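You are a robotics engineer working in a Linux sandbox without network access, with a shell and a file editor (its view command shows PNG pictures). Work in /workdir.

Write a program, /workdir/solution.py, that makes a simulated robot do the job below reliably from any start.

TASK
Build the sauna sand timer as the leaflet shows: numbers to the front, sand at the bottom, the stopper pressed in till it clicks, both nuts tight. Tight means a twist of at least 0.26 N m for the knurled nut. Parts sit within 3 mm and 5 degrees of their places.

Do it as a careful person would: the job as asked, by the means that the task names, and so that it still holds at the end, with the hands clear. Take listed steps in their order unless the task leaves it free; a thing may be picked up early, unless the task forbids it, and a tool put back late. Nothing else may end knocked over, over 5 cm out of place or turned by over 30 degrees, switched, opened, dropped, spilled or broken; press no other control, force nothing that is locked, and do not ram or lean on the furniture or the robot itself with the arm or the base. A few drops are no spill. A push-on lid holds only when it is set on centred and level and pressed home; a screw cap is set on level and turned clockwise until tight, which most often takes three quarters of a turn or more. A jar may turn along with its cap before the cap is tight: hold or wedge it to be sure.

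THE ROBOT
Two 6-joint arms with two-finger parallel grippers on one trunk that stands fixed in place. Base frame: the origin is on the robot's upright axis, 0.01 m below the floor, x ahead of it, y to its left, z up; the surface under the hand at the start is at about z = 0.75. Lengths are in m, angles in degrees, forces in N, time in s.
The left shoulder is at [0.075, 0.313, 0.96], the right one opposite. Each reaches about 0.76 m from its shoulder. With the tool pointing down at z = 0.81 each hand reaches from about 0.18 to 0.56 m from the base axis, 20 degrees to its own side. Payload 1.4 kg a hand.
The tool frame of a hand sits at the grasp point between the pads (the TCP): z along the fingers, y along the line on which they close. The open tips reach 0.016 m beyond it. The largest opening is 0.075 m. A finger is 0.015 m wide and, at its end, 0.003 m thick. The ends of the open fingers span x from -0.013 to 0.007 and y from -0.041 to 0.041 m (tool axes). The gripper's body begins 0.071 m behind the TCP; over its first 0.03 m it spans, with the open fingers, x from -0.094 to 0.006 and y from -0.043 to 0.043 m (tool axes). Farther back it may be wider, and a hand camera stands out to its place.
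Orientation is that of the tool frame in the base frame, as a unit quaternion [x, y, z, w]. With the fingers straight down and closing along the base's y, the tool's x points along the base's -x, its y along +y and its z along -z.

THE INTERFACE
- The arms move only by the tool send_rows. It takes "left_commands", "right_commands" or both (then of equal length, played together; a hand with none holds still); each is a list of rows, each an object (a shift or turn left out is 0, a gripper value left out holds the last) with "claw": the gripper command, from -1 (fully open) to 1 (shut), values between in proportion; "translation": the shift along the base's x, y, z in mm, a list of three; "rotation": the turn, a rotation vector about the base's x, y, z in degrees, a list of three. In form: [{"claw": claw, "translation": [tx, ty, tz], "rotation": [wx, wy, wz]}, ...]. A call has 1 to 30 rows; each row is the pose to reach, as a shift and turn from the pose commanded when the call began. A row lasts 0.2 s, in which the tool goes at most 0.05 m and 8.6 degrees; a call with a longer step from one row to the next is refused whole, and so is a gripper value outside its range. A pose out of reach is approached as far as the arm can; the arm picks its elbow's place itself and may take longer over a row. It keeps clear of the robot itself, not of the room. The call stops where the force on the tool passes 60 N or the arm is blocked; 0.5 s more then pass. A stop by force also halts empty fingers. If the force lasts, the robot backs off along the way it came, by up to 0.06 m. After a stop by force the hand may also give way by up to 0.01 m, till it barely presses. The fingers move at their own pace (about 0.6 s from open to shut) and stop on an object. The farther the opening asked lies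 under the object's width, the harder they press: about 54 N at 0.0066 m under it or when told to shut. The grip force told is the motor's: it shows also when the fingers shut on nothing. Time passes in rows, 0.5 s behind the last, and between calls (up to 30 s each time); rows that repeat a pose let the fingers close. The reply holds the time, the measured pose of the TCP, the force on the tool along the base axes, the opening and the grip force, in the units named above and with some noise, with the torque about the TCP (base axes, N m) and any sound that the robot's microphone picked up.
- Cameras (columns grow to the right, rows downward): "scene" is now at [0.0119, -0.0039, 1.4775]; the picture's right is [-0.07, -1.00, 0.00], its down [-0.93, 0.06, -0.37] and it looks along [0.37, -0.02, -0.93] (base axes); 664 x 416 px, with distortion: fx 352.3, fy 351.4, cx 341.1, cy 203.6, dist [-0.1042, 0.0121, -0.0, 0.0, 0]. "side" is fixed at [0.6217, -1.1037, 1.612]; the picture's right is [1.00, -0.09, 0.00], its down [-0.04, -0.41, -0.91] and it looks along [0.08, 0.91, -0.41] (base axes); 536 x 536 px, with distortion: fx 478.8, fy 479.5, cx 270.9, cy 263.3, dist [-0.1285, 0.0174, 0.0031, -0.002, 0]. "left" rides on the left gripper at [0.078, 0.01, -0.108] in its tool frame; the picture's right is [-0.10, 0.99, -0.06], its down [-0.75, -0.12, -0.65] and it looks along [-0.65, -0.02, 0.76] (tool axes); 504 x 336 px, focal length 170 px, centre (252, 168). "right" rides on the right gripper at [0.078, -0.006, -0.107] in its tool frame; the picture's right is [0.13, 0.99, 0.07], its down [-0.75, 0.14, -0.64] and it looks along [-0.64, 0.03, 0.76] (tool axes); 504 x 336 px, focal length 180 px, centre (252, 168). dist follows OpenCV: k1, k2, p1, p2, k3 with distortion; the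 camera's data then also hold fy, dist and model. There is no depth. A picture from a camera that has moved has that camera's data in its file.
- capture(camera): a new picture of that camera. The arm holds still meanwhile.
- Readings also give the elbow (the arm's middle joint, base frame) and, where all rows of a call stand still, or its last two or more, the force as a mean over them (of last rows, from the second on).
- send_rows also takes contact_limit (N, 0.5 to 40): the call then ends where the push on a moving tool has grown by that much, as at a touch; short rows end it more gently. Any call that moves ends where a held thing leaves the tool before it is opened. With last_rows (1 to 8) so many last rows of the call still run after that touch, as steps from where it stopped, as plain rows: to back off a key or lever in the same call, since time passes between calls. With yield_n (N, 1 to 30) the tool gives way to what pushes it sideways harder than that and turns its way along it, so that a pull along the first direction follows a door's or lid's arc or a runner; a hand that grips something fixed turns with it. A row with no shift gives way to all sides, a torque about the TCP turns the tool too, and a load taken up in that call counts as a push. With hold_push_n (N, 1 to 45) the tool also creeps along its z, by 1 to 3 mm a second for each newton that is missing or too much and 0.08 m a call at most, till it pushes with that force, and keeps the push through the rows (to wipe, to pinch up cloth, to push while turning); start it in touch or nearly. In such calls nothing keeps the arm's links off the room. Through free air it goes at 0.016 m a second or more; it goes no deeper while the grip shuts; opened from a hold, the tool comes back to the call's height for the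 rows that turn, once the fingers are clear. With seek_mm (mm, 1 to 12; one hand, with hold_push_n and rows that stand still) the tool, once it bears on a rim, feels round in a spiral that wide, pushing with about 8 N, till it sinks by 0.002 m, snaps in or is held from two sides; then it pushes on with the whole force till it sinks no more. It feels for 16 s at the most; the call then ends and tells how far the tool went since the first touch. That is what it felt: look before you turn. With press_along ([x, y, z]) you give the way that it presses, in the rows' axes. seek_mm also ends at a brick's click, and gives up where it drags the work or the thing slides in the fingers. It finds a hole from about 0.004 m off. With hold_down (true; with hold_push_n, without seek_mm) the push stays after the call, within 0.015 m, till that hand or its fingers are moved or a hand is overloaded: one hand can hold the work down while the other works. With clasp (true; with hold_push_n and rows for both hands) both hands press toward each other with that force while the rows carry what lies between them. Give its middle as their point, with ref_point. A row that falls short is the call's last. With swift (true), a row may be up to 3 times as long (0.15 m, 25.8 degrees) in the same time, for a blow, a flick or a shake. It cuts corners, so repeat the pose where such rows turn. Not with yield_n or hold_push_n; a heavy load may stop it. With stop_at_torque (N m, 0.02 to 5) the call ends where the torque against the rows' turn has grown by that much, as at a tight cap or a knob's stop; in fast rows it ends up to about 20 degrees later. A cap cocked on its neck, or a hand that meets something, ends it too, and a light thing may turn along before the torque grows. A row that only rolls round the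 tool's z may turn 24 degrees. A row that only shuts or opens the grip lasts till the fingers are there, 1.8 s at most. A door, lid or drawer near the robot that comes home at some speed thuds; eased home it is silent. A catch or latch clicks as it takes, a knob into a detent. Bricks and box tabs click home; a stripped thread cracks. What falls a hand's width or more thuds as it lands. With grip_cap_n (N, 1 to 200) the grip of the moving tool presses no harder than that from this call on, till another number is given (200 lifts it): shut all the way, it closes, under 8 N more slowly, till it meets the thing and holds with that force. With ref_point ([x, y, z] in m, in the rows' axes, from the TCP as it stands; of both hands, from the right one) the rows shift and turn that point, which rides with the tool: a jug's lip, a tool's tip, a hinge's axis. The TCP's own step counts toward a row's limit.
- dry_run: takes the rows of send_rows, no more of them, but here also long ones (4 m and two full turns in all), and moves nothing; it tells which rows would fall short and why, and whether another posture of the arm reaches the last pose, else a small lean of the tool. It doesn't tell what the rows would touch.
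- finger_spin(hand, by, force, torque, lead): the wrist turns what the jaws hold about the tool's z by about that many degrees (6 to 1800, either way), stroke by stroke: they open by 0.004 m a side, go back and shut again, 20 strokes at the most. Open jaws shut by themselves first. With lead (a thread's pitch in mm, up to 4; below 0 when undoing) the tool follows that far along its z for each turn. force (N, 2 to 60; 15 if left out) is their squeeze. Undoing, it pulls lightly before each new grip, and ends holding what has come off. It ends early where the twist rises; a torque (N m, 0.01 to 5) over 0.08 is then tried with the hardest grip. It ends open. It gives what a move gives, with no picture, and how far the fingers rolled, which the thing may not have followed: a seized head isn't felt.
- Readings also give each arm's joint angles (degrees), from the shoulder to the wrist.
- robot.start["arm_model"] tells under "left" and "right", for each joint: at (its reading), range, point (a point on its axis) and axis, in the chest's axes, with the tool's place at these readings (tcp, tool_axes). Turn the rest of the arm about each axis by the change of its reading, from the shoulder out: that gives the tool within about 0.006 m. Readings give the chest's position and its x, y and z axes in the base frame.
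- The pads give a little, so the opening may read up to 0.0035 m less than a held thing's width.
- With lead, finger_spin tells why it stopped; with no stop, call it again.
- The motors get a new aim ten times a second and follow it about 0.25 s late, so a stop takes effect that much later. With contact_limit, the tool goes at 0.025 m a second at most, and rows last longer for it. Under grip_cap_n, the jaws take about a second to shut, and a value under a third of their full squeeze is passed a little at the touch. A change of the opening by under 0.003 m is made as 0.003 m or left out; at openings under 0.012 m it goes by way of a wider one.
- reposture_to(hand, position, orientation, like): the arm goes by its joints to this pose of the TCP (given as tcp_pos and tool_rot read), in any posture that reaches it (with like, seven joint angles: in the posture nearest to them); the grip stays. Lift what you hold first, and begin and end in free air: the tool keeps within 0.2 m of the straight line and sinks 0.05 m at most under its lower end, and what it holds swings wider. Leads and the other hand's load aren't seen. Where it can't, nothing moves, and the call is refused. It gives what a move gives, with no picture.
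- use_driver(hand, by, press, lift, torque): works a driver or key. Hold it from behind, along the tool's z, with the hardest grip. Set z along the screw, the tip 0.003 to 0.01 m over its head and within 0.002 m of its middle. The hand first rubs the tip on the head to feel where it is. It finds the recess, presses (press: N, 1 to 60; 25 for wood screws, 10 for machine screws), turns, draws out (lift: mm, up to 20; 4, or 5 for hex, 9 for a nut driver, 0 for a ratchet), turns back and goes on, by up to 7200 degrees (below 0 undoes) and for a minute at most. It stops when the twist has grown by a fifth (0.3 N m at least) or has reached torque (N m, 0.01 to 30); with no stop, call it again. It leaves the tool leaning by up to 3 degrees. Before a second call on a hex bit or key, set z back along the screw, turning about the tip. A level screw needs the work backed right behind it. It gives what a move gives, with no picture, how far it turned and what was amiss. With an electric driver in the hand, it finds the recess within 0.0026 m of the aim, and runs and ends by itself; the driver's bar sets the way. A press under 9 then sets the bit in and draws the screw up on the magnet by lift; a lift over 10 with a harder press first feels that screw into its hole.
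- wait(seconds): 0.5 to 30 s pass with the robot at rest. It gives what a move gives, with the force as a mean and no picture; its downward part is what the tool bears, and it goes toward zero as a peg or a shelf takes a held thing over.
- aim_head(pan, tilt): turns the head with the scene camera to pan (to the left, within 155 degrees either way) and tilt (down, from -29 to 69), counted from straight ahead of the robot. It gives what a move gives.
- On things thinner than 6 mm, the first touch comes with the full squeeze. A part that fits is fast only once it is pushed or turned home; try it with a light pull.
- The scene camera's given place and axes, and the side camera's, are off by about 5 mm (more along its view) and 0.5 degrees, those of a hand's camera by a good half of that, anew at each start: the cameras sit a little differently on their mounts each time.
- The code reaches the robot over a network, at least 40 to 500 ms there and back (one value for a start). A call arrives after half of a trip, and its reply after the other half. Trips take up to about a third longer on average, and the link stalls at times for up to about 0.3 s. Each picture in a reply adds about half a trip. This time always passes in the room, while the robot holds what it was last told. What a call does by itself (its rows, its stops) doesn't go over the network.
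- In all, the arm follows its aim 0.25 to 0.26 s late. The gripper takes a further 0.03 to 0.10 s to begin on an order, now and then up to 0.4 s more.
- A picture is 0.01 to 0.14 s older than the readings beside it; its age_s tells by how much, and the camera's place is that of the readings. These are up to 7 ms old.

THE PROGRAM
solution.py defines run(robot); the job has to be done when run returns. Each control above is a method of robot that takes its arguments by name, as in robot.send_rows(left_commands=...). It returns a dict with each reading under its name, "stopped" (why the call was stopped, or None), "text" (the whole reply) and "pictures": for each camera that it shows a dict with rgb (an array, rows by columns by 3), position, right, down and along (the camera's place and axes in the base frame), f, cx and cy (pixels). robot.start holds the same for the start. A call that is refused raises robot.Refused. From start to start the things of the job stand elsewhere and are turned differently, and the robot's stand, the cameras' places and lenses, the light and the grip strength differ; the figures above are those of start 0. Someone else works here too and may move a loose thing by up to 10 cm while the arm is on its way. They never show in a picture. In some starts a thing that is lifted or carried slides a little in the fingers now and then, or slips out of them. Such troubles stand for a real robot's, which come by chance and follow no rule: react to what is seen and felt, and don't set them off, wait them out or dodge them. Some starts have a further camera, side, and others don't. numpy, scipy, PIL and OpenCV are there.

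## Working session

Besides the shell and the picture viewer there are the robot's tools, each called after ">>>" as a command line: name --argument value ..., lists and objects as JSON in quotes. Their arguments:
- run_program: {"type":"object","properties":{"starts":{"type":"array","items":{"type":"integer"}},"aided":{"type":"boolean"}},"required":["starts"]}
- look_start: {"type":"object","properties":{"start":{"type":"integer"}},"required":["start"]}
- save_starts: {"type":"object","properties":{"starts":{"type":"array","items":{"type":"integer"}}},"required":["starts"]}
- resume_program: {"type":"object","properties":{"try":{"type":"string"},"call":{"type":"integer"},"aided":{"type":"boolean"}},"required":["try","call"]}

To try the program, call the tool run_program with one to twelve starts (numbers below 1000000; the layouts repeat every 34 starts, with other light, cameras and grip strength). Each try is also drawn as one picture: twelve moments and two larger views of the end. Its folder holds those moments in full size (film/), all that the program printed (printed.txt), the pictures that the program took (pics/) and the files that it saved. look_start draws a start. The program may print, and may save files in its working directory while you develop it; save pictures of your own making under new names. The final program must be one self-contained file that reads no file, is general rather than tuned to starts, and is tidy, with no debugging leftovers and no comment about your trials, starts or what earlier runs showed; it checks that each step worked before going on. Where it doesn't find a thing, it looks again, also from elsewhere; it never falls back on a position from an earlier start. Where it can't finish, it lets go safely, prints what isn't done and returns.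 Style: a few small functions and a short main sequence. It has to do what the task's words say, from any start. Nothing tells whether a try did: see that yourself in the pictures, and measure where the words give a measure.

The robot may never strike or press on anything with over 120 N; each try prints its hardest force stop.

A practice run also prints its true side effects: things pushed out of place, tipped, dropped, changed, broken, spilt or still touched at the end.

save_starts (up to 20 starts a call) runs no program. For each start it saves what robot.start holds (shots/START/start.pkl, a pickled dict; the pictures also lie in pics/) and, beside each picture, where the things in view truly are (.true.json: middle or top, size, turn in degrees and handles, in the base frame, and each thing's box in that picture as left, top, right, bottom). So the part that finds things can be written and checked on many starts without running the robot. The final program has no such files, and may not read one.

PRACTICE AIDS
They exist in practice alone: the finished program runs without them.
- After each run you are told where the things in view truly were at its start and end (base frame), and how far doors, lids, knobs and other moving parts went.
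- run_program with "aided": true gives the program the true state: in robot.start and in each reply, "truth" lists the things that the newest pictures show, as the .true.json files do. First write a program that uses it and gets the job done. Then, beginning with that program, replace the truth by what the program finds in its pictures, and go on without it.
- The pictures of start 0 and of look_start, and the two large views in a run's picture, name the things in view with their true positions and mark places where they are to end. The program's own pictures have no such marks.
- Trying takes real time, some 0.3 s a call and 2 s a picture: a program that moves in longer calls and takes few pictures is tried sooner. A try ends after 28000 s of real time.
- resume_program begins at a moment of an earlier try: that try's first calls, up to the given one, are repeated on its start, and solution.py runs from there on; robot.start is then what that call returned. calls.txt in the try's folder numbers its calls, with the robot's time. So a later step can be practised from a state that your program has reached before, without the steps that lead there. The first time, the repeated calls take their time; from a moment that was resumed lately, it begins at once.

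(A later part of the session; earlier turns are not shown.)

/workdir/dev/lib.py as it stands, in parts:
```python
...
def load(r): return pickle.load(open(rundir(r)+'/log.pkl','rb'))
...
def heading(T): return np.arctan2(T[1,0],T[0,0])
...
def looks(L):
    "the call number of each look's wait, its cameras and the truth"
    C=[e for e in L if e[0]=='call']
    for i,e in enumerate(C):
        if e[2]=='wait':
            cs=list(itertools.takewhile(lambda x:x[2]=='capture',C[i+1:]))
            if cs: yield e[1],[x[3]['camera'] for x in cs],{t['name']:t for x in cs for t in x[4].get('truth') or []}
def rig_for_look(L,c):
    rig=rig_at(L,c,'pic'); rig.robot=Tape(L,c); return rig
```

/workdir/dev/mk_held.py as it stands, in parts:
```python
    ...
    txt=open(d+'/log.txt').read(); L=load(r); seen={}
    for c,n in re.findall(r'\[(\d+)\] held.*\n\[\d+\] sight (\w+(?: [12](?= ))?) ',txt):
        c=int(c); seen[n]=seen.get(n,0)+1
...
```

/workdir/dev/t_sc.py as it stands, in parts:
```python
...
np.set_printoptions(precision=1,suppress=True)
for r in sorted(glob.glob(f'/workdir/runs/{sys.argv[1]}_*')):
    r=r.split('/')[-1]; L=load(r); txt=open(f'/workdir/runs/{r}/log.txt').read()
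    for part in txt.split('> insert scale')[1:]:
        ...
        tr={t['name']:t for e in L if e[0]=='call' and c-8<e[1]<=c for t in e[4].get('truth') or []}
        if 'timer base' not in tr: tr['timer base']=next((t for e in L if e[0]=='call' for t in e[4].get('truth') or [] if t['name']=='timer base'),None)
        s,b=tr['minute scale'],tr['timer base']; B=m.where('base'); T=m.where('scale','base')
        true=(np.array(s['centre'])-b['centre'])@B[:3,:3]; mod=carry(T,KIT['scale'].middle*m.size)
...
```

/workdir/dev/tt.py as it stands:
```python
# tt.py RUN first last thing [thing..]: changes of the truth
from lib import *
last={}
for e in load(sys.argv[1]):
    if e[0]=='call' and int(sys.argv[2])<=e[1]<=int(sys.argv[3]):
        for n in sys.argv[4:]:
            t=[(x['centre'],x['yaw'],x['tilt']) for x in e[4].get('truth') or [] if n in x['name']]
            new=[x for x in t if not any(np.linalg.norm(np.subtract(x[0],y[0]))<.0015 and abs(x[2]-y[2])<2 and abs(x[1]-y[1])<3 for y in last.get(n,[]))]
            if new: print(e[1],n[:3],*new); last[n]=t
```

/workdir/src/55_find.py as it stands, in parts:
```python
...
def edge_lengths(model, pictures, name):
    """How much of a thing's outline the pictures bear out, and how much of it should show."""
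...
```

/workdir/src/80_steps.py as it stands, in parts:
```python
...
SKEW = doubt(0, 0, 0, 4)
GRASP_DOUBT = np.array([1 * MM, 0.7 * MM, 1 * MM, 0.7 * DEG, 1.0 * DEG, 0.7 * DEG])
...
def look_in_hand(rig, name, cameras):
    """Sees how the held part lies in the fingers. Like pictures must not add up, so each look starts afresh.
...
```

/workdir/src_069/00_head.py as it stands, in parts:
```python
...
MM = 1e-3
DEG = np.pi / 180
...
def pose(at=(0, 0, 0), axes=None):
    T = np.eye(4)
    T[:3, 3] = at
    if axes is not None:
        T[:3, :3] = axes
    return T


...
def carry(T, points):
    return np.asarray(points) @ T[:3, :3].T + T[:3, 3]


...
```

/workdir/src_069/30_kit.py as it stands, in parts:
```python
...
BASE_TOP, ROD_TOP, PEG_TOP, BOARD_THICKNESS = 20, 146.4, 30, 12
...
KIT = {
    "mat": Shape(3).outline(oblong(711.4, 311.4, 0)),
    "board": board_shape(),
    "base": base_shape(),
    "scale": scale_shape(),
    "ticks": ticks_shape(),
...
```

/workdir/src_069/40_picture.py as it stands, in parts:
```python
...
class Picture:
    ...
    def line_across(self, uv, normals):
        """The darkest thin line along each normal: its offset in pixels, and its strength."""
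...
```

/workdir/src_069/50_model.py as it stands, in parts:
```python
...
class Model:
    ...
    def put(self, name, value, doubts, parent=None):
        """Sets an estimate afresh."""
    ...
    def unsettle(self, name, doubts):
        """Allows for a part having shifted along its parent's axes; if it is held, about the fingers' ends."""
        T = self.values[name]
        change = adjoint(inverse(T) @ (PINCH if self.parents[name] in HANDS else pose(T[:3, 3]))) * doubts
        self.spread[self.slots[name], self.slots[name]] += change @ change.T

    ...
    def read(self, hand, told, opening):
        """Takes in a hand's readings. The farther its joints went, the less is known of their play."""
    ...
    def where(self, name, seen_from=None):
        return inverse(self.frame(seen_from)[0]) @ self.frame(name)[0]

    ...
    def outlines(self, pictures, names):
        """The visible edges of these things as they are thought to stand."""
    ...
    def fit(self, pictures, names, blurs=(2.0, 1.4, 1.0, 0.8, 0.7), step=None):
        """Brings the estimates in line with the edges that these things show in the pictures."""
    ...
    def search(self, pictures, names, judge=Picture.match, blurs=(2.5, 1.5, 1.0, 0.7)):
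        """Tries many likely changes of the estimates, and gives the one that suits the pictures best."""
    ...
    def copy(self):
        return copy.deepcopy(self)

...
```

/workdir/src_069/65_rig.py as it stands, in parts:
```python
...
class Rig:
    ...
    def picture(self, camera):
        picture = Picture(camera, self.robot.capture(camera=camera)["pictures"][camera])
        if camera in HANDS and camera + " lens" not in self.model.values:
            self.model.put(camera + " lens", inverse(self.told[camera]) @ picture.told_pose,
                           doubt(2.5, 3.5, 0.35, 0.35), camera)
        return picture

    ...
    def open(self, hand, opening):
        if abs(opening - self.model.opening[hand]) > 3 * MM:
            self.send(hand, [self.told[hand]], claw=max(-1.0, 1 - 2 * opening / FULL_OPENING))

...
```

View /workdir/pics/b.png

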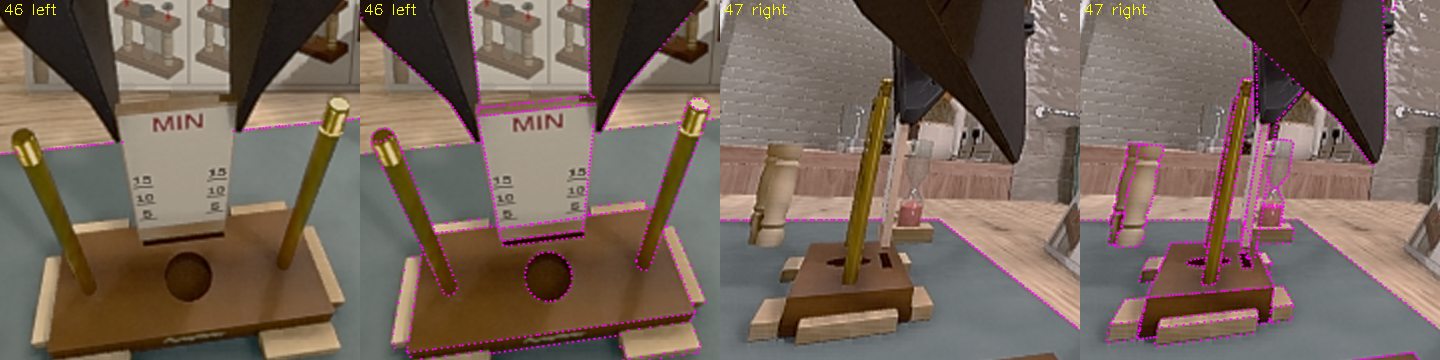

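```bash
cd /workdir/dev; export OMP_NUM_THREADS=1 OPENBLAS_NUM_THREADS=1; awk -F'[][]' '$2>=20 && $2<=170' ../runs/070_start274/log.txt | grep "sight\|held\|SHIFT" | cut -c1-130 | head -40; cat lib.py; grep -n "def " ../src/50_model.py; sed -n '/def search/,$p' ../src/50_model.py
```

```text
[23] sight scale 0.62 0.73 54.24 60.92
[27] sight scale 0.67 0.69 46.78 48.44
[30] sight scale 0.67 0.66 55.23 54.79
[35] held (-1.3 0.7 0.6) (0.0 0.3 3.5) at (-299.7 16.6 27.8)
[35] sight scale 0.46 0.62 37.79 53.36
[35] SHIFTED scale (9.1 -0.5 1.8) (-1.2 5.2 -6.2)
[35] sight scale 0.62 0.44 53.36 34.87
[43] held (2.7 -1.4 0.4) (2.5 1.9 5.3) at (1.0 -3.2 16.9)
[43] sight scale 0.44 0.52 54.39 68.58
[43] SHIFTED scale (-10.8 1.3 3.1) (-2.2 -5.6 -4.4)
[43] sight scale 0.52 0.56 68.58 73.88
[47] held (-0.2 -0.1 -0.4) (-0.0 -0.3 -0.9) at (-0.9 0.3 17.5)
[47] sight scale 0.55 0.61 74.19 73.64
[47] sight scale 0.55 0.62 74.19 80.55
[67] held (-0.0 -0.2 -0.8) (-0.1 -0.3 -1.3) at (-1.2 -0.9 19.4)
[67] sight scale 0.56 0.6 74.67 73.71
[67] sight scale 0.56 0.48 74.67 62.38
[89] held (-0.2 -0.3 -1.0) (-0.1 -0.4 -2.1) at (0.1 -2.0 17.5)
[89] sight scale 0.59 0.56 78.67 70.05
[89] sight scale 0.59 0.51 78.67 64.2
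[108] held (-0.3 -0.4 -0.9) (-0.1 -0.3 -2.0) at (-0.1 0.4 21.2)
[108] sight scale 0.52 0.57 68.76 67.79
[108] sight scale 0.52 0.46 68.76 60.21
[130] held (-0.2 -0.4 -1.1) (-0.0 -0.3 -1.7) at (0.8 -1.1 16.6)
[130] sight scale 0.58 0.61 76.63 72.97
[130] sight scale 0.58 0.46 76.63 60.48
[160] held (-0.5 -0.8 -0.1) (0.5 -0.0 -0.7) at (-0.8 -0.4 19.2)
[160] sight scale 0.5 0.55 66.45 66.81
[160] sight scale 0.5 0.43 66.45 50.91
[164] held (0.0 -0.2 -0.7) (-0.0 -0.1 -0.8) at (0.7 0.0 17.3)
[164] sight scale 0.57 0.6 78.95 73.5
[164] sight scale 0.57 0.43 78.95 50.93
import sys; sys.path.insert(0,'/workdir/dev')
from u import *
import time
say=print
for _f in sorted(glob.glob('/workdir/src/*.py')): exec(compile(open(_f).read(),_f,'exec'))
def tpose(o,h): return pose(o[h+'_tcp_pos'],Rotation.from_quat(o[h+'_tool_rot']).as_matrix())
def draw(m,p,names,s=3,box=None):
    im=cv2.resize((255*(p.rgb[...,::-1]/255)**.7).astype(np.uint8),None,fx=s,fy=s,interpolation=cv2.INTER_CUBIC)
    for o in m.outlines([p],names):
        for u in o.uv: cv2.circle(im,tuple((((u+.5)*s-.5)*16).astype(int)),8 if s<4 else 20,(255,0,255),-1,cv2.LINE_AA,4)
    if box is not None:
        c=p.project(carry(inverse(m.camera_frame(p)[0]),box[0]))*s; im=cv2.getRectSubPix(im,box[1],tuple(np.round(c)+.5))
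    return im if p.camera=='scene' else im[::-1,::-1].copy()

def rundir(r): return sorted(glob.glob(f'/workdir/runs/{r}'))[-1] if '_' in r else sorted(glob.glob(f'/workdir/runs/*_start{r}'))[-1]
def load(r): return pickle.load(open(rundir(r)+'/log.pkl','rb'))
def model_of(e):
    return revive(e[3])
def revive(v):
    m=Model(); vars(m).update(copy.deepcopy(v))
    for h in HANDS:
        if h+' stray' not in m.values: m.put(h+' stray',np.zeros(3),np.zeros(3))
    return m
def views(L):
    "call number, picture, and the model as it was when the arm next moved"
    for i,e in enumerate(L):
        if e[0]=='call' and e[2]=='capture':
            s=next((x for x in L[i:] if x[0]=='snap' and x[2] in('send','end')),None)
            yield e[1],(lambda e=e:Picture(e[3]['camera'],e[4]['pictures'][e[3]['camera']])),s,e[4].get('truth')
def true_err(m,TT):
    out={}
    for n in KIT:
        c=[T for t,T in TT.items() if kind(t)==kind(n)]
        if n in m.values and c and n not in('board','base'):
            E=m.where(n,'base'); out[n]=min(((E[:3,3]-(inverse(TT['base'])@T)[:3,3])*1000 for T in c),key=np.linalg.norm)
    return out
def rig_at(L,c,tag=None):
    e=[x for x in L if x[0]=='snap' and x[1]==c and (tag is None or x[2].startswith(tag))][-1]
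    rig=Rig.__new__(Rig); rig.model=model_of(e); vars(rig).update(copy.deepcopy(e[4])); rig.drive=lambda h,p,**k: print('drive',h,len(p)); return rig
def why(rig,hand,T):
    model,room,load=rig.model,Room(rig.model,hand),rig.load(hand)
    gap=lambda at,l=load: room.gap(lifted(at,-SAG),model.opening[hand],l)
    print('ends',[(e[:3,3],gap(e),gap(e,None)) for e in (model.where(hand),T)])
    for height in room.floor+np.arange(0.05,0.4,0.04):
        path=route(model,hand,T,height); print(round(height-room.floor,2),[int(1000*gap(model.hand_at(hand,j))) for j in path])
def heading(T): return np.arctan2(T[1,0],T[0,0])
class Tape:
    "a robot that gives the recorded replies from a call on"
    Refused=KeyError
    def __init__(s,L,c): s.c=iter([e for e in L if e[0]=='call' and e[1]>=c])
    def __getattr__(s,n): return lambda **k: next(s.c)[4]
def looks(L):
    "the call number of each look's wait, its cameras and the truth"
    C=[e for e in L if e[0]=='call']
    for i,e in enumerate(C):
        if e[2]=='wait':
            cs=list(itertools.takewhile(lambda x:x[2]=='capture',C[i+1:]))
            if cs: yield e[1],[x[3]['camera'] for x in cs],{t['name']:t for x in cs for t in x[4].get('truth') or []}
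def rig_for_look(L,c):
    rig=rig_at(L,c,'pic'); rig.robot=Tape(L,c); return rig
16:def doubt(across, up, tilt, yaw):
21:def adjoint(T):
29:def blocked(eye, points, planes):
39:def crowded(outline):
47:def without(outline, dropped):
57:    def __init__(self):
72:    def size(self):
75:    def put(self, name, value, doubts, parent=None):
90:    def loosen(self, name, doubts):
94:    def unsettle(self, name, doubts):
100:    def turn_round(self, name, axis):
107:    def fade(self, name, kept, doubts):
115:    def read(self, hand, told, opening):
124:    def joint_errors(self, hand):
127:    def root_error(self, hand):
130:    def joints_for(self, hand, T):
135:    def hand_at(self, hand, joints):
140:    def frame(self, name):
164:    def where(self, name, seen_from=None):
167:    def hang(self, name, parent):
175:    def camera_frame(self, picture):
186:    def scale_of(self, name):
189:    def things(self):
192:    def hidden(self, eye, points, ignore=()):
203:    def outline(self, picture, name, T, most=400):
221:    def outlines(self, pictures, names):
233:    def ticks(self, pictures, least=5, clear=0.4):
238:    def pixels(self, outline, directions):
252:    def shift(self, values, step):
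257:    def evidence(self, outline, edges, blur):
274:    def fit(self, pictures, names, blurs=(2.0, 1.4, 1.0, 0.8, 0.7), step=None):
295:    def search(self, pictures, names, judge=Picture.match, blurs=(2.5, 1.5, 1.0, 0.7)):
317:    def copy(self):
320:    def adopt(self, other):
    def search(self, pictures, names, judge=Picture.match, blurs=(2.5, 1.5, 1.0, 0.7)):
        """Tries many likely changes of the estimates, and gives the one that suits the pictures best."""
        outlines = self.outlines(pictures, names)
        if not outlines:
            return np.zeros(len(self.spread))
        every = sum(len(o.uv) for o in outlines) // 250 + 1
        uv, normals, slopes, sources = (np.concatenate(parts)[::every] for parts in zip(*(
            (o.uv, o.normals, np.stack([self.pixels(o, way[None])[1] for way in np.eye(2)], 1),
             np.full(len(o.uv), pictures.index(o.picture))) for o in outlines)))
        sizes, ways = np.linalg.eigh(self.spread)
        root = ways * np.sqrt(sizes.clip(0))
        shifts, gains, mixes = np.linalg.svd(slopes.reshape(-1, len(root)) @ root, full_matrices=False)
        best, dice = np.zeros((1, 6)), np.random.default_rng(0)
        for scatter, blur, count in zip((1, 0.4, 0.15, 0.06), blurs, (2000, 600, 400, 300)):
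            tries = best[dice.integers(len(best), size=count)] + dice.normal(size=(count, 6)) * scatter
            tries = np.vstack([best, tries])
            moved = uv + (tries @ (shifts * gains)[:, :6].T).reshape(len(tries), -1, 2)
            scores = sum(judge(pictures[i], moved[:, sources == i], normals[sources == i], blur).sum(1)
                         for i in set(sources)) / len(uv)
            best = tries[np.argsort(0.002 * (tries ** 2).sum(1) - scores)[:15]]
        return root @ mixes[:6].T @ best[0]

    def copy(self):
        return copy.deepcopy(self)

    def adopt(self, other):
        vars(self).update(vars(other))
```

```bash
cd /workdir/dev; export OMP_NUM_THREADS=1 OPENBLAS_NUM_THREADS=1; python show.py 070_start274 "30,35," 0 scale 3 both;  sed -n '/def outline(/,/def search/p' ../src/50_model.py; sed -n '/^def crowded/,/^class/p' ../src/50_model.py
```

```text
    def outline(self, picture, name, T, most=400):
        """The edges that a thing shows when it stands at T in the camera's frame."""
        shape, scale = SHAPES[name], self.scale_of(name)
        points = shape.points * scale
        facing = np.einsum("nij,nj->ni", shape.faces, inverse(T)[:3, 3] - points) > 0
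        rim = facing[:, 0] != facing[:, 1]
        index = np.flatnonzero(rim | shape.sharp & facing[:, 0])
        seen = carry(T, points[index])
        uv = picture.project(seen)
        runs = (picture.project(carry(T, points[index] + shape.runs[index] * scale / 100)) - uv) * 100
        lengths = np.linalg.norm(runs, axis=1) * (picture.shows(uv) & (seen[:, 2] > 0.02))
        spacing = max(2.0, lengths.sum() / most)
        chosen = np.diff(np.cumsum(lengths) // spacing, prepend=0) > 0
        index, uv, normals = index[chosen], uv[chosen], unit(runs[chosen])[:, ::-1] * [1, -1]
        past = picture.project(carry(T, points[index] + shape.faces[index].sum(1) * 0.1 * MM)) - uv
        outward = np.sign((past * normals).sum(1)) * rim[index]
        return Outline(picture, name, shape.points[index], uv, normals, outward)

    def outlines(self, pictures, names):
        """The visible edges of these things as they are thought to stand."""
        poses, visible = [self.where(name) for name in names], []
        for picture in pictures:
            camera = self.camera_frame(picture)[0]
            found = [self.outline(picture, name, inverse(camera) @ T) for name, T in zip(names, poses)]
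            points = [carry(T, o.points * self.scale_of(o.name)) for o, T in zip(found, poses)]
            hidden = self.hidden(camera[:3, 3], np.vstack(points))
            hidden = np.split(hidden, np.cumsum([len(p) for p in points])[:-1])
            visible += [without(o, h) for o, h in zip(found, hidden) if (~h).sum() > 5]
        return visible

    def ticks(self, pictures, least=5, clear=0.4):
        """The scale's ticks in those pictures that show them, at more than so many points."""
        return [o for o in self.outlines(pictures, ["ticks"])
                if len(o.uv) > least and np.percentile(o.picture.line_across(o.uv, o.normals)[1], 30) > clear]

    def pixels(self, outline, directions):
        """Where an outline's points show now, and how each estimate moves them along the directions."""
        picture = outline.picture
        (camera, camera_motion), (T, motion) = self.camera_frame(picture), self.frame(outline.name)
        points = carry(T, outline.points * self.scale_of(outline.name))
        seen = carry(inverse(camera), points)
        uv = picture.project(seen)
        slopes = np.column_stack([((picture.project(seen + axis * 1e-6) - uv) * directions).sum(1) * 1e6
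                                  for axis in camera[:3, :3]])
        rows = np.hstack([slopes, np.cross(points, slopes)]) @ (motion - camera_motion)
        if outline.name in KIT:
            rows[:, self.slots["size"]] = (slopes @ T[:3, :3] * outline.points).sum(1, keepdims=True)
        return uv, rows

    def shift(self, values, step):
        """Sets the estimates to these values, changed by the step."""
        self.values = {name: value + step[self.slots[name]] if value.ndim == 1
                       else value @ from_step(step[self.slots[name]]) for name, value in values.items()}

    def evidence(self, outline, edges, blur):
        """The normal equations that pull an outline onto the picture's edges near it."""
        offsets, strengths = edges
        uv, rows = self.pixels(outline, outline.normals)
        misses = offsets - ((uv - outline.uv) * outline.normals).sum(1, keepdims=True)
        pulls = strengths * np.exp(-0.5 * (misses / blur) ** 2)
        miss = (pulls * misses).sum(1) / (pulls.sum(1) + 1e-9)
        weights = pulls.sum(1) / (pulls.sum(1) + 0.15) / max(blur / 2, EDGE_NOISE) ** 2
        # Blur and light shift and swell a whole outline a little, which says nothing of its place.
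        loose = np.column_stack([outline.normals * 0.15, outline.outward * 0.3])
        both = np.column_stack([rows, miss])
        cross = (loose.T * weights) @ both
        sums = (both.T * weights) @ both - cross.T @ np.linalg.solve(
            np.eye(3) + (loose.T * weights) @ loose, cross)
        sums *= TICK_WEIGHT if outline.name == "ticks" else 1
        return sums[:-1, :-1], sums[:-1, -1]

    def fit(self, pictures, names, blurs=(2.0, 1.4, 1.0, 0.8, 0.7), step=None):
        """Brings the estimates in line with the edges that these things show in the pictures."""
        before, count = dict(self.values), len(self.spread)
        step = np.zeros(count) if step is None else step
        self.shift(before, step)
        outlines = [without(o, crowded(o)) for o in self.outlines(pictures, names)]
        if not outlines:
            return
        edges = [o.picture.edges_across(o.uv, o.normals, 2.5 * blurs[0] + 1) for o in outlines]
        for o in self.ticks(pictures, least=17) if "scale" in names else ():
            # The ticks' spacing is left loose, as an outline's swelling is.
            outlines.append(o._replace(outward=(o.points[:, 2] - o.points[:, 2].mean()) / (3 * MM)))
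            edges.append(o.picture.line_across(o.uv, o.normals))
        for blur in np.repeat(blurs, 2):
            parts = [self.evidence(o, e, blur) for o, e in zip(outlines, edges)]
            stiffness, pull = sum(p[0] for p in parts), sum(p[1] for p in parts)
            spread = np.linalg.solve(np.eye(count) + self.spread @ stiffness, self.spread)
            step = spread @ (pull + stiffness @ step)
            self.shift(before, step)
        self.spread = (spread + spread.T) / 2

    def search(self, pictures, names, judge=Picture.match, blurs=(2.5, 1.5, 1.0, 0.7)):
def crowded(outline):
    """Which points lie on inner edges that run too close beside others to be told from them."""
    offsets, normals = outline.uv - outline.uv[:, None], outline.normals
    across, along = (np.einsum("ijk,ik->ij", offsets, way) for way in (normals, normals[:, ::-1] * [1, -1]))
    across = np.where(outline.outward[:, None], across * outline.outward[:, None], np.abs(across))
    return ((np.abs(normals @ normals.T) > 0.85) & (np.abs(along) < 1.5) & (across > 0.3) & (across < 3)).any(1)


def without(outline, dropped):
    return Outline(*outline[:2], *(part[~dropped] for part in outline[2:]))


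class Model:
```

View /workdir/pics/b.png

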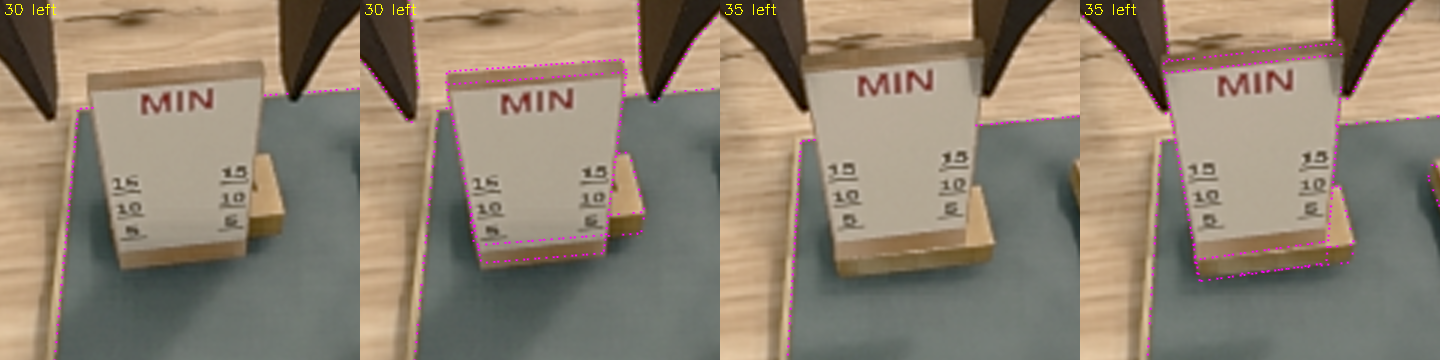

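```bash
cd /workdir/dev; export OMP_NUM_THREADS=1 OPENBLAS_NUM_THREADS=1; cat > t_sh.py <<'E'
# in-hand shifts: ticks before and after, and the true tilt
from lib import *
np.set_printoptions(precision=1,suppress=True)
say=lambda *a: None
_fs=follow_shift
def follow_shift(model,pictures,name,doubts):
    m0=model.copy(); r=_fs(model,pictures,name,doubts)
    if r:
        tk=lambda m:[(len(o.uv),round(float(np.percentile(o.picture.line_across(o.uv,o.normals)[1],30)),2)) for o in m.outlines(pictures,['ticks'])] if name=='scale' else ''
        tilt=lambda m:round(float(np.arccos(abs(m.where(name,'board')[2,2]))/DEG),1)
        print('   ',tk(m0),tk(model),'len',*[round(edge_lengths(m,pictures,name)[0]) for m in (m0,model)],'tilt',tilt(m0),tilt(model),'moved',round(np.linalg.norm(carry(m0.values[name]-model.values[name],KIT[name].middle))/MM,1))
    return r
for r in sorted(glob.glob(f'/workdir/runs/{sys.argv[1]}_*')):
    r=r.split('/')[-1]
    try: txt=open(f'/workdir/runs/{r}/log.txt').read()
    except: continue
    held=set(re.findall(r'\[(\d+)\] held',txt)); L=None
    for c,n in dict(re.findall(r'\[(\d+)\] SHIFTED ([a-z]+ ?\d?) ',txt)).items():
        if c in held and sys.argv[2] in n:
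            L=L or load(r); w,cams,tr=[x for x in looks(L) if x[0]<int(c)][-1]
            print(r,c,n,cams,[(t['tilt']) for k,t in tr.items() if n.split()[0] in k])
            look_in_hand(rig_for_look(L,w),n.strip(),cams)
E
timeout 550 python t_sh.py '0[67][0478]' scale
```

```text
060_start114 84 scale ['left', 'scene'] [9]
held [-2.7 -0.1  3.3] [-0.6 -1.8 -0.4] at [-153.7 -110.8   -0.1]
sight scale 0.6569203021681119 0.6223881068529138 78.306041480169 71.79741615789598
sight scale 0.6569203021681119 0.6244482876198999 78.306041480169 71.98034716537978
064_start228 49 scale ['left', 'right'] [0]
held [-1.5  0.3 -2.1] [ 0.2 -0.6  0.2] at [ 0.5 -0.9 14.2]
sight scale 0.6497110784437947 0.6815068591578042 28.77069557161366 28.30651944633237
sight scale 0.6497110784437947 0.6744649450370471 28.77069557161366 28.43673703561804
064_start230 50 scale ['left', 'right'] [1]
held [ 0.7 -1.4 -1.4] [0.1 0.3 0.3] at [-2.7 -0.6 15.2]
sight scale 0.6214369464767728 0.6368309301169037 34.65539210213524 35.99954626168285
sight scale 0.6214369464767728 0.6353349310674257 34.65539210213524 35.970955670269205
064_start231 131 scale ['right', 'left'] [1]
held [-0.2  0.7  1.6] [-0.9  1.5 -0.4] at [-1.1 -4.7 18.9]
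sight scale 0.43871877757043726 0.7392714824708826 70.85476785273546 127.31833733628092
SHIFTED scale [ 3.7 -0.4 -2.9] [ 0.9 -2.2  0.2]
sight scale 0.7392714824708826 0.7369561495512477 127.31833733628092 125.10721747997377
067_start241 73 scale ['left'] [1]
held [ 2.4  0.2 -3.9] [-0.9  3.  -0.4] at [-276.2   27.5   30.8]
sight scale 0.5687613235937136 0.6944932324629776 38.902316300307554 48.72729763619689
SHIFTED scale [-6.5  0.1  6.2] [-0.6 -3.4 -0.3]
sight scale 0.6944932324629776 0.7101483154612562 48.72729763619689 49.48047374926819
067_start243 72 scale ['left'] [1]
held [ 1.5  0.8 -3.4] [-1.3  2.1 -1. ] at [-289.5   28.7   30.1]
sight scale 0.5596601947400945 0.7059333364763711 44.380994238617525 53.53919228700954
SHIFTED scale [-6.4 -0.1  7.3] [-0.6 -3.5 -0.6]
sight scale 0.7059333364763711 0.7055895283268064 53.53919228700954 53.40720923728079
068_start241 134 scale ['left', 'scene'] [97]
held [-0.9 -2.6  3. ] [1.1 2.6 1.2] at [-96.7 -77.9   3.3]
sight scale 0.6249782672454586 0.7944375395369341 60.76154902189637 78.04758265937666
SHIFTED scale [ -0.8   1.7 -11.1] [-0.5 -8.1 -1.2]
sight scale 0.7944375395369341 0.7907458685652763 78.04758265937666 77.64079912048658
068_start241 163 scale ['left'] [107]
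held [-4.6  3.1  1.8] [-2.3 -2.1  1.2] at [-96.3 -79.9  27.9]
sight scale 0.602271511593475 0.9163393835169924 43.968259939820285 77.98232452738392
SHIFTED scale [ 17.9  -3.7 -26.9] [ 3.4 24.5 -0.4]
sight scale 0.9163393835169924 0.9236992762686371 77.98232452738392 79.29631193436157
068_start247 133 scale ['right'] [4]
held [-0.9 -0.7 -0.1] [10.1 -0.2  2.6] at [-196.8  -98.6   22.4]
sight scale 0.3986165177201183 0.6925809329875237 45.099940898317875 69.08543426336136
SHIFTED scale [-3.9  0.5  4.4] [-4.5  2.7 -1.7]
sight scale 0.6925809329875237 0.6858200721148815 69.08543426336136 68.77532944785753
068_start248 201 scale ['right', 'left'] [0]
held [ 2.  -0.9  3.1] [2.9 0.3 0.4] at [ 0.6 -1.7 17. ]
sight scale 0.43417093611708873 0.6125064238734491 72.5699115115289 105.70081852995415
SHIFTED scale [ 1.9 -0.2  2.8] [-1.8 -3.1 -0.7]
sight scale 0.6125064238734491 0.6887823025285128 105.70081852995415 123.49521836383283
SHIFTED scale [ 1.3  0.4 -3.5] [-1.4  3.  -0.3]
068_start254 82 scale ['left', 'scene'] [10]
held [0.2 1.6 1.3] [-0.2  0.6  0.7] at [-223.8  -95.7   29.3]
sight scale 0.5326700112200947 0.70566752401155 53.887449563447355 72.2865256354949
SHIFTED scale [ 0.2 -0.2  3.5] [-0.4 -1.7 -1.1]
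sight scale 0.70566752401155 0.711909978316346 72.2865256354949 72.81830581490712
070_start256 119 scale ['right', 'left'] [4]
held [-0.7 -0.6  4.5] [-0.4 -2.1 -0.9] at [ 2.   2.1 18.2]
sight scale 0.4107559550254724 0.6324203892482642 62.62512146896351 99.26060323578547
SHIFTED scale [ 5.4 -0.   3.7] [ 0.4 -1.2  0.1]
sight scale 0.6324203892482642 0.6674998504135069 99.26060323578547 97.04313186167039
070_start263 88 scale ['left'] [0]
held [ 2.9 -0.3 -7.4] [ 0.2  4.3 -0.5] at [-277.9   24.8   31.4]
sight scale 0.3948671480963463 0.6414629664777365 38.55482592657921 58.525057846782026
SHIFTED scale [-7.3  0.  11.8] [-0.8 -6.3 -0.5]
sight scale 0.6414629664777365 0.595332419697501 58.525057846782026 54.081852437617584
070_start266 36 scale ['left'] [0]
held [ 3.9  0.9 -2.7] [-1.   2.8 -0.7] at [-283.8   29.8   31. ]
sight scale 0.40821964707108827 0.773205709700393 43.57170991082704 78.23801241112098
SHIFTED scale [ 0.4 -0.5  9.4] [ 1.9 -2.1  1.3]
sight scale 0.773205709700393 0.7760461587578698 78.23801241112098 78.68373219329105
070_start274 35 scale ['left'] [1]
held [-1.3  0.7  0.6] [0.  0.3 3.5] at [-299.7   16.6   27.8]
sight scale 0.457777539948508 0.6212939517920755 37.792648958610556 53.36196659368747
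SHIFTED scale [ 9.1 -0.5  1.8] [-1.2  5.2 -6.2]
sight scale 0.6212939517920755 0.4446476066161416 53.36196659368747 34.868117304975826
070_start274 43 scale ['left', 'right'] [4]
held [ 2.7 -1.4  0.4] [2.5 1.9 5.3] at [ 1.  -3.2 16.9]
sight scale 0.4449594737113232 0.5241569526858681 54.389348308686905 68.5822943905724
SHIFTED scale [-10.8   1.3   3.1] [-2.2 -5.6 -4.4]
sight scale 0.5241569526858681 0.5607166346261316 68.5822943905724 73.87505289959188
070_start275 73 scale ['left'] [1]
held [ 3.7 -0.6 -4.4] [-0.3  3.8 -2.6] at [-278.    27.6   31. ]
sight scale 0.3743884420262749 0.7005850708807815 27.56881708265936 52.59233761982876
SHIFTED scale [-7.1  0.9  6.7] [-4.  -4.  -4.1]
sight scale 0.7005850708807815 0.6874950252504468 52.59233761982876 52.02047797896747
070_start275 114 scale ['left', 'right'] [2]
held [ 0.1 -0.   1.2] [ 6.1 -0.3 10.7] at [-2.3 -0.4 17.1]
sight scale 0.4408467555983034 0.5621458806325248 59.28473657282733 69.95122118436979
SHIFTED scale [ 2.8 -1.1 -1.4] [-5.   0.4 -9.6]
sight scale 0.5621458806325248 0.6766549482433344 69.95122118436979 84.44771306897262
SHIFTED scale [-0.3  0.2  1.6] [-0.4  0.5 -0.3]
070_start284 113 scale ['right', 'left'] [2]
held [-1.8 -0.5  0.3] [ 2.2 -1.1  0.6] at [ 0.7 -2.9 20.2]
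sight scale 0.3231194737742881 0.680430021840979 44.15375464856775 101.51776203296572
SHIFTED scale [ 5.4 -0.1  4.2] [-4.1 -0.2 -1.5]
sight scale 0.680430021840979 0.6891894885087259 101.51776203296572 102.52723922868987
```

```bash
cd /workdir/dev; export OMP_NUM_THREADS=1 OPENBLAS_NUM_THREADS=1; sed -i 's/^for r in sorted(glob.glob/import lib; lib.say=say; lib.follow_shift=follow_shift\nfor r in sorted(glob.glob/' t_sh.py; timeout 550 python t_sh.py '0[67][0478]' scale
```

```text
060_start114 84 scale ['left', 'scene'] [9]
064_start228 49 scale ['left', 'right'] [0]
064_start230 50 scale ['left', 'right'] [1]
064_start231 131 scale ['right', 'left'] [1]
    [(31, 1.0)] [(33, 1.0)] len 71 127 tilt 1.9 0.5 moved 6.6
067_start241 73 scale ['left'] [1]
    [] [] len 39 49 tilt 2.0 1.6 moved 5.9
067_start243 72 scale ['left'] [1]
    [] [] len 44 54 tilt 3.6 0.3 moved 6.5
068_start241 134 scale ['left', 'scene'] [97]
    [(20, 0.25)] [(20, 0.23)] len 61 78 tilt 87.3 84.6 moved 3.8
068_start241 163 scale ['left'] [107]
    [] [] len 44 78 tilt 84.0 71.4 moved 10.1
068_start247 133 scale ['right'] [4]
    [(16, 0.07)] [(15, 1.0)] len 45 69 tilt 2.0 1.0 moved 8.1
068_start248 201 scale ['right', 'left'] [0]
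    [(28, 1.0)] [(28, 1.0)] len 73 106 tilt 0.2 3.0 moved 3.3
    [(28, 1.0)] [(29, 1.0)] len 106 123 tilt 3.0 0.5 moved 1.1
068_start254 82 scale ['left', 'scene'] [10]
    [(8, 0.15)] [(8, 0.16)] len 54 72 tilt 11.4 9.7 moved 3.0
070_start256 119 scale ['right', 'left'] [4]
    [(27, 0.73), (7, 0.58)] [(27, 1.0), (7, 0.57)] len 63 99 tilt 3.5 4.8 moved 6.4
070_start263 88 scale ['left'] [0]
    [] [] len 39 59 tilt 5.2 1.2 moved 8.4
070_start266 36 scale ['left'] [0]
    [(28, 1.0)] [(27, 1.0)] len 44 78 tilt 1.7 0.4 moved 8.1
070_start274 35 scale ['left'] [1]
    [(22, 0.53)] [(22, 0.46)] len 38 53 tilt 1.8 3.4 moved 5.1
070_start274 43 scale ['left', 'right'] [4]
    [(23, 0.1)] [(22, 0.8)] len 54 69 tilt 2.4 3.4 moved 6.1
070_start275 73 scale ['left'] [1]
    [] [] len 28 53 tilt 3.8 0.6 moved 6.1
070_start275 114 scale ['left', 'right'] [2]
    [(23, 0.6)] [(23, 0.58)] len 59 70 tilt 0.3 1.2 moved 2.8
    [(23, 0.58)] [(23, 0.47)] len 70 84 tilt 1.2 1.4 moved 2.0
070_start284 113 scale ['right', 'left'] [2]
    [(28, 0.45)] [(28, 1.0), (6, 0.0)] len 44 102 tilt 1.6 1.8 moved 6.8
```

```bash
cd /workdir/dev; export OMP_NUM_THREADS=1 OPENBLAS_NUM_THREADS=1; cat > t_ms.py <<'E'
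# multi-start fits of the held scale: error against the truth and edge length
from lib import *
import lib; lib.say=lambda *a: None
np.set_printoptions(precision=1,suppress=True)
for arg in sys.argv[1:]:
    r,c=arg.split(':'); L=load(r); w,cams,tr=[x for x in looks(L) if x[0]<int(c)][-1]
    b=tr.get('timer base') or next(t for e in L if e[0]=='call' for t in e[4].get('truth') or [] if t['name']=='timer base'); s=tr['minute scale']
    rig=rig_for_look(L,w); P=[]; lk=rig.look; rig.look=lambda *a,**k:(P.extend(lk(*a,**k)),P)[1]
    look_in_hand(rig,'scale',cams); m=rig.model; hand=m.parents['scale']
    def rep(m):
        B=m.where('base'); T=m.where('scale','base')
        true=(np.array(s['centre'])-b['centre'])@B[:3,:3]+(0,0,ROD_TOP/2*MM*m.size); 
        return f"{edge_lengths(m,P,'scale')[0]:.0f} {(true-carry(T,KIT['scale'].middle*m.size))/MM} {(s['yaw']-b['yaw']+90)%180-90-heading(T)/DEG:.1f}"
    out=[]; t0=time.time()
    for y,z in itertools.product((-5,0,5),repeat=2):
        t=m.copy(); t.put('scale',m.values['scale']@pose((0,y*MM,z*MM)),SKEW/2,hand); t.unsettle('scale',GRASP_DOUBT*2); t.fit(P,['scale'],step=t.search(P,['scale'])); out.append(rep(t))
    print(arg,rep(m),'||',' | '.join(sorted(out,key=lambda x:-float(x.split()[0]))[:4]),round(time.time()-t0,1))
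E
python t_ms.py 070_start274:47 070_start274:67 070_start274:164 064_start227:120 067_start244:124 067_start235:128 068_start248:183 070_start256:123 070_start284:118 067_start242:120 064_start236:121 068_start254:128 068_start255:119
```

```text
070_start274:47 74 [ 0.6 -4.4  5.4] -1.0 || 74 [ 0.6 -4.2  5.2] -1.2 | 74 [ 1.  -2.1 -2. ] 3.4 | 73 [ 0.6 -4.4  5.5] -1.1 | 73 [ 0.6 -4.6  5.8] -0.9 0.7
070_start274:67 75 [-0.  -3.7  5.4] -1.4 || 80 [ 0.  -3.   4.4] -0.7 | 78 [-0.1 -3.7  5.1] -1.5 | 76 [ 0.3 -1.5 -2.2] 2.0 | 76 [-0.1 -3.8  5.3] -1.9 0.7
070_start274:164 79 [-0.5 -4.4  4.6] -0.3 || 83 [-0.2 -0.7 -0.4] 1.3 | 81 [-0.3 -0.7 -0.6] 1.0 | 80 [-0.5 -4.4  4.3] -0.7 | 78 [-0.5 -4.4  4.8] -0.4 0.7
064_start227:120 95 [ 1.1 -3.6 -0.8] -0.3 || 108 [ 0.7 -0.9 -1.1] -1.5 | 108 [ 0.6 -0.7 -1.1] -1.8 | 108 [ 0.8 -1.5 -1. ] -1.0 | 107 [ 0.7 -1.1 -1.1] -1.1 0.7
067_start244:124 115 [-0.6 -1.6 -0.2] -2.2 || 116 [-0.7 -1.6 -0.2] -2.1 | 116 [-0.7 -1.6 -0.2] -2.4 | 116 [-0.6 -1.6 -0.2] -2.1 | 115 [-0.6 -1.5 -0.2] -2.0 0.8
067_start235:128 104 [ 0.5 -1.7  0.4] -1.5 || 106 [ 0.4 -1.7  0.4] -1.6 | 106 [ 0.5 -1.7  0.4] -1.4 | 106 [ 0.5 -1.7  0.4] -1.4 | 106 [ 0.5 -1.7  0.4] -1.3 0.8
068_start248:183 107 [ 0.7 -2.5 -0.4] 3.0 || 128 [ 0.1 -0.4 -1. ] -0.2 | 104 [ 0.5 -2.7 -0.4] 2.3 | 103 [ 0.6 -2.4 -0.4] 2.5 | 103 [ 0.6 -2.6 -0.4] 2.4 0.8
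070_start256:123 102 [-0.5 -2.  -0.3] -5.0 || 102 [-0.4 -2.1 -0.3] -3.2 | 102 [-0.5 -2.2 -0.3] -5.0 | 101 [-0.4 -2.1 -0.3] -3.1 | 101 [-0.5 -2.1 -0.3] -4.8 0.8
070_start284:118 103 [-1.1 -0.8 -0.2] -1.5 || 105 [-1.1 -0.9 -0.2] -1.3 | 104 [-1.1 -0.7 -0.2] -1.2 | 104 [-1.2 -0.8 -0.2] -1.2 | 104 [-1.2 -0.8 -0.2] -1.4 0.8
067_start242:120 101 [-0.6 -1.1 -0.8] -1.0 || 102 [-0.6 -0.7 -0.8] -0.1 | 102 [-0.6 -0.9 -0.8] -0.5 | 102 [-0.6 -1.  -0.8] -0.7 | 101 [-0.6 -0.8 -0.8] -0.4 0.8
064_start236:121 108 [-0.2 -1.5 -0.9] -0.6 || 113 [-0.2 -1.2 -0.8] -1.3 | 113 [-0.2 -1.3 -0.8] -1.3 | 113 [-0.2 -1.3 -0.8] -1.3 | 113 [-0.2 -1.3 -0.8] -1.4 0.9
068_start254:128 120 [-0.6 -2.2 -0. ] -0.1 || 121 [-0.6 -2.2 -0. ] -0.3 | 121 [-0.6 -2.2 -0. ] -0.3 | 120 [-0.6 -2.1 -0.1] -0.1 | 119 [-0.6 -2.3 -0. ] -0.2 0.8
068_start255:119 102 [ 0.2 -2.2  0.1] 0.0 || 109 [ 0.2 -3.   0.2] 0.3 | 109 [ 0.2 -2.8  0.2] 0.2 | 109 [ 0.3 -3.2  0.3] 0.4 | 108 [ 0.2 -2.8  0.2] 0.5 0.8
```

```bash
cd /workdir/dev; export OMP_NUM_THREADS=1 OPENBLAS_NUM_THREADS=1; for r in 256 263; do grep "! insert washer 2" -B22 ../runs/070_start$r/log.txt | grep -v "settle\|> conf\|< conf" | cut -c1-130; c=$(grep "! insert washer 2" ../runs/070_start$r/log.txt | head -1 | sed 's/\[\([0-9]*\).*/\1/'); grep "grip washer 2" ../runs/070_start$r/log.txt;  python tt.py 070_start$r $((c-22)) $((c+5)) washer | cut -c1-120; done
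```

```text
[458] spin 1.0
[458] > insert washer 2
[460] view 1.89
[466] held (1.1 0.1 2.0) (-0.0 -0.2 0.0) at (0.3 0.4 17.8)
[466] sight washer 2 0.58 0.57 20.34 20.09
[466] sight washer 2 0.58 0.57 20.34 19.91
[470] held (1.3 0.4 1.8) (-0.1 -0.2 0.1) at (0.6 -0.6 14.1)
[470] sight washer 2 0.41 0.2 14.61 5.49
[470] sight washer 2 0.41 0.32 14.61 12.28
[471] tap (0.0 0.0 0.0) (-0.6 0.2 2.3) (-0.1 -0.3 -0.1) (-0.3 -0.1 0.1)
[472]    lower (-0.8 0.6 1.8) 8.62 (-0.7 0.6 0.0)
[473]    lower (-0.6 0.7 0.8) 9.62 (0.6 -0.9 -0.2)
[478] sight washer 2 0.41 0.39 16.48 15.89
[478] > come_close washer 2
[481] sight washer 2 nan nan 0.95 0
[481] placed False (-56.5 -3.5 134.0) (-0.2 0.1) base (0.4 31.8 -0.0)
[481] ! insert washer 2 the washer 2 is not in its place
[446] grip washer 2 right 0.89 0.89 22.53 54.0
459 was ([0.47, -0.041, 0.882], 117.0, 0) ([0.482, 0.04, 0.954], 129.0, 2)
460 was ([0.477, 0.06, 0.915], 132.0, 2)
463 was ([0.474, 0.064, 0.9], 133.0, 1)
467 was ([0.473, 0.064, 0.896], 133.0, 1)
471 was ([0.473, 0.065, 0.893], 133.0, 2)
472 was ([0.473, 0.065, 0.889], 133.0, 2)
474 was ([0.473, 0.065, 0.882], 133.0, 1)
[442] sight washer 2 0.72 0.64 15.42 9.5
[442] spin 0.99
[442] > insert washer 2
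[444] view 1.89
[450] held (0.2 -0.4 0.3) (-0.0 0.4 0.0) at (2.1 -0.5 21.0)
[450] sight washer 2 0.52 0.53 16.61 16.51
[450] sight washer 2 0.52 0.5 16.61 15.76
[454] held (0.2 -0.2 0.3) (0.2 0.5 -0.2) at (-0.2 -0.8 16.5)
[454] sight washer 2 0.41 0.36 13.22 12.43
[454] sight washer 2 0.41 0.38 13.22 13.35
[455] tap (0.0 0.0 0.0) (0.1 -0.3 -0.8) (0.0 -0.2 -0.1) (-0.6 -0.2 0.3)
[456]    lower (0.6 0.2 0.7) 10.33 (-1.0 0.0 0.4)
[461] sight washer 2 0.44 0.45 20.5 20.43
[461] > come_close washer 2
[464] sight washer 2 0.41 0.25 10.49 8.0
[464] placed False (-55.9 -2.3 134.0) (-0.0 0.0) base (0.4 30.9 -0.0)
[464] ! insert washer 2 the washer 2 is not in its place
[429] grip washer 2 right 0.82 0.82 22.4 42.0
442 was ([0.528, -0.029, 0.876], -57.0, 0) ([0.453, -0.256, 0.799], -101.0, 0)
443 was ([0.554, 0.051, 0.952], -78.0, 0)
444 was ([0.552, 0.068, 0.917], -77.0, 0)
447 was ([0.549, 0.072, 0.898], -76.0, 0)
451 was ([0.55, 0.075, 0.893], -77.0, 0)
455 was ([0.55, 0.074, 0.884], -77.0, 1)
457 was ([0.551, 0.074, 0.876], -77.0, 0)
```

```bash
cd /workdir/dev; for r in 259 266; do c=$(grep "wound" ../runs/070_start$r/log.txt | tail -1 | sed 's/\[\([0-9]*\).*/\1/'); awk -F'[][]' -v c=$c '$2>=c' ../runs/070_start$r/log.txt | grep -v "settle\| prod [0-9-]\| rock [0-9-]" | cut -c1-130 | head -60; echo; done
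```

```text
[917]  wind 0.52 (0.7 -2.4 6.7) (5.7 1.8 15.2)
[917] wound 18 True 0.41 0.06 138.5
[919] > mount scale 51.6 min
[919] > straighten scale 51.6 min
[919] > come_close scale
[923] leans 5.7:68 5.5:51 1.0:37 1.2:33 -2.7:22 -3.7:21 -8.4:14
[923] lean 3.5 0.76
[923] > prod_scale
[936] leans 5.4:35 5.4:36 1.4:19 1.7:17 1.7:17 -3.3:11 -5.0:3
[936] lean 4.43 0.76
[939] TRUE scale [0.518, 0.011, 0.807] 4
[939] leans 5.8:19 4.3:31 4.3:31 0.6:12 -0.3:14 -3.1:8 -6.0:0
[939] lean 3.15 0.74
[942] TRUE scale [0.517, 0.011, 0.807] 2
[942] leans 4.9:12 4.8:12 1.1:19 1.1:19 0.7:19 -4.0:0 -6.0:0
[942] lean 0.97 0.73
[945] leans 4.8:12 4.8:12 1.1:19 1.1:19 0.7:19 -4.0:0 -6.0:0
[945] lean 0.71 0.73
[946] > come_close scale
[950] TRUE scale [0.52, 0.011, 0.806] 6
[950] leans 5.7:65 5.6:65 1.5:41 0.2:30 -0.3:26 -5.3:17 -6.0:15
[950] lean 3.88 0.76
[950] > prod_scale
[965] TRUE scale [0.519, 0.011, 0.807] 5
[965] leans 6.5:20 4.9:31 4.9:32 1.2:16 0.2:15 -4.0:0 -6.0:0
[965] lean 3.73 0.77
[968] TRUE scale [0.518, 0.011, 0.807] 4
[968] leans 5.1:17 3.4:27 3.2:27 -0.1:13 -2.0:9 -4.0:0 -6.0:0
[968] lean 2.75 0.69
[971] leans 5.0:17 3.4:27 3.2:27 -0.1:12 -1.9:9 -4.0:0 -6.0:0
[971] lean 2.5 0.71
[974] TRUE scale [0.517, 0.011, 0.807] 3
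[974] leans 5.3:12 5.2:12 1.6:19 1.5:20 -1.8:5 -4.0:0 -6.0:0
[974] lean 1.41 0.74
[977] TRUE scale [0.516, 0.011, 0.807] 2
[977] leans 4.2:14 4.1:15 0.1:19 0.8:13 -2.0:0 -4.0:0 -6.0:0
[977] lean 0.49 0.78
[978] > come_close scale
[982] TRUE scale [0.52, 0.011, 0.806] 6
[982] leans 5.8:46 5.8:47 5.6:46 0.1:19 -3.3:22 -3.3:22 -6.7:8
[982] lean 4.22 0.71
[982] > prod_scale
[994] TRUE scale [0.519, 0.011, 0.807] 5
[994] leans 6.3:22 5.0:32 4.9:33 1.3:16 -0.8:15 -4.0:0 -6.0:0
[994] lean 3.82 0.75
[997] leans 6.4:20 4.6:33 4.6:33 0.4:15 -0.1:16 -4.0:0 -6.0:0
[997] lean 3.62 0.77
[1000] TRUE scale [0.518, 0.011, 0.807] 3
[1000] leans 5.9:12 6.0:13 2.7:21 2.6:22 -2.1:7 -4.0:0 -6.0:0
[1000] lean 2.15 0.73
[1003] TRUE scale [0.516, 0.011, 0.807] 2
[1003] leans 4.2:14 4.3:14 0.4:20 0.4:20 -2.0:0 -4.0:0 -6.0:0
[1003] lean 0.64 0.8
[1004] > come_close scale
[1007] TRUE scale [0.52, 0.011, 0.806] 6
[1007] leans 5.7:64 5.7:64 2.1:44 -1.1:39 -1.9:27 -4.0:25 -6.6:17
[1007] lean 4.01 0.76
[1007] > prod_scale
[1021] TRUE scale [0.518, 0.011, 0.807] 4
[1021] leans 5.9:18 4.1:33 4.1:31 0.1:15 -0.6:14 -4.0:0 -6.0:0

[847]  wind 0.64 (1.6 -2.6 6.2) (2.8 0.4 19.4)
[847] wound 21 True 0.58 0.05 138.77
[849] > mount scale 42.3 min
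[849] > straighten scale 42.3 min
[849] > come_close scale
[853] leans 5.6:62 5.6:62 0.7:45 0.1:45 -3.6:35 -3.7:35 -7.1:25
[853] lean 4.38 0.79
[853] > prod_scale
[866] TRUE scale [0.478, -0.017, 0.814] 5
[866] leans 7.0:14 4.0:22 4.4:22 0.1:5 -2.0:0 -4.0:0 -6.0:0
[866] lean 3.91 0.6
[869] TRUE scale [0.476, -0.017, 0.814] 3
[869] leans 5.5:13 2.5:16 2.9:14 2.5:14 -2.0:0 -4.0:0 -6.1:3
[869] lean 2.56 0.73
[872] leans 5.0:13 1.8:11 2.1:11 1.7:11 -2.0:0 -4.0:0 -5.9:4
[872] lean 4.92 0.38
[872] ! prod_scale the scale can't be seen in its slot
[872] ! straighten scale the scale can't be seen in its slot
[872] > back_off
[873] > mount scale 43.3 min
[873] > straighten scale 43.3 min
[873] > come_close scale
[877] TRUE scale [0.478, -0.017, 0.814] 6
[877] leans 5.8:68 5.7:68 1.6:43 1.6:44 -1.0:27 -5.0:18 -7.4:16
[877] lean 4.54 0.78
[877] > prod_scale
[890] leans 6.5:20 6.8:20 5.3:20 4.7:20 4.2:16 -5.5:5 -6.3:10
[890] lean 5.11 0.64
[893] TRUE scale [0.477, -0.017, 0.814] 4
[893] leans 6.6:13 3.6:24 3.5:24 3.4:24 3.1:23 -4.3:-2 -6.9:9
[893] lean 3.53 0.71
[896] TRUE scale [0.476, -0.017, 0.814] 3
[896] leans 6.6:10 2.9:25 2.9:24 2.8:24 2.3:24 -4.3:-2 -6.3:8
[896] lean 2.88 0.72
[899] leans 6.6:9 2.9:24 2.9:24 2.8:24 2.3:24 -4.3:-2 -6.1:7
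[899] lean 2.86 0.72
[902] TRUE scale [0.476, -0.017, 0.814] 2
[902] leans 6.6:8 6.3:8 1.9:24 1.8:24 1.6:23 -3.9:-1 -6.2:6
[902] lean 1.96 0.71
[905] TRUE scale [0.474, -0.017, 0.814] 0
[905] leans 7.1:11 6.8:10 0.1:23 -0.1:23 -0.1:23 -3.5:5 -6.7:10
[905] lean 0.16 0.67
[906] > come_close scale
[910] leans 4.2:32 4.8:34 4.9:35 -0.1:54 -0.2:54 -5.5:32 -5.6:32
[910] lean -0.79 0.67
[914] cpu 122
```

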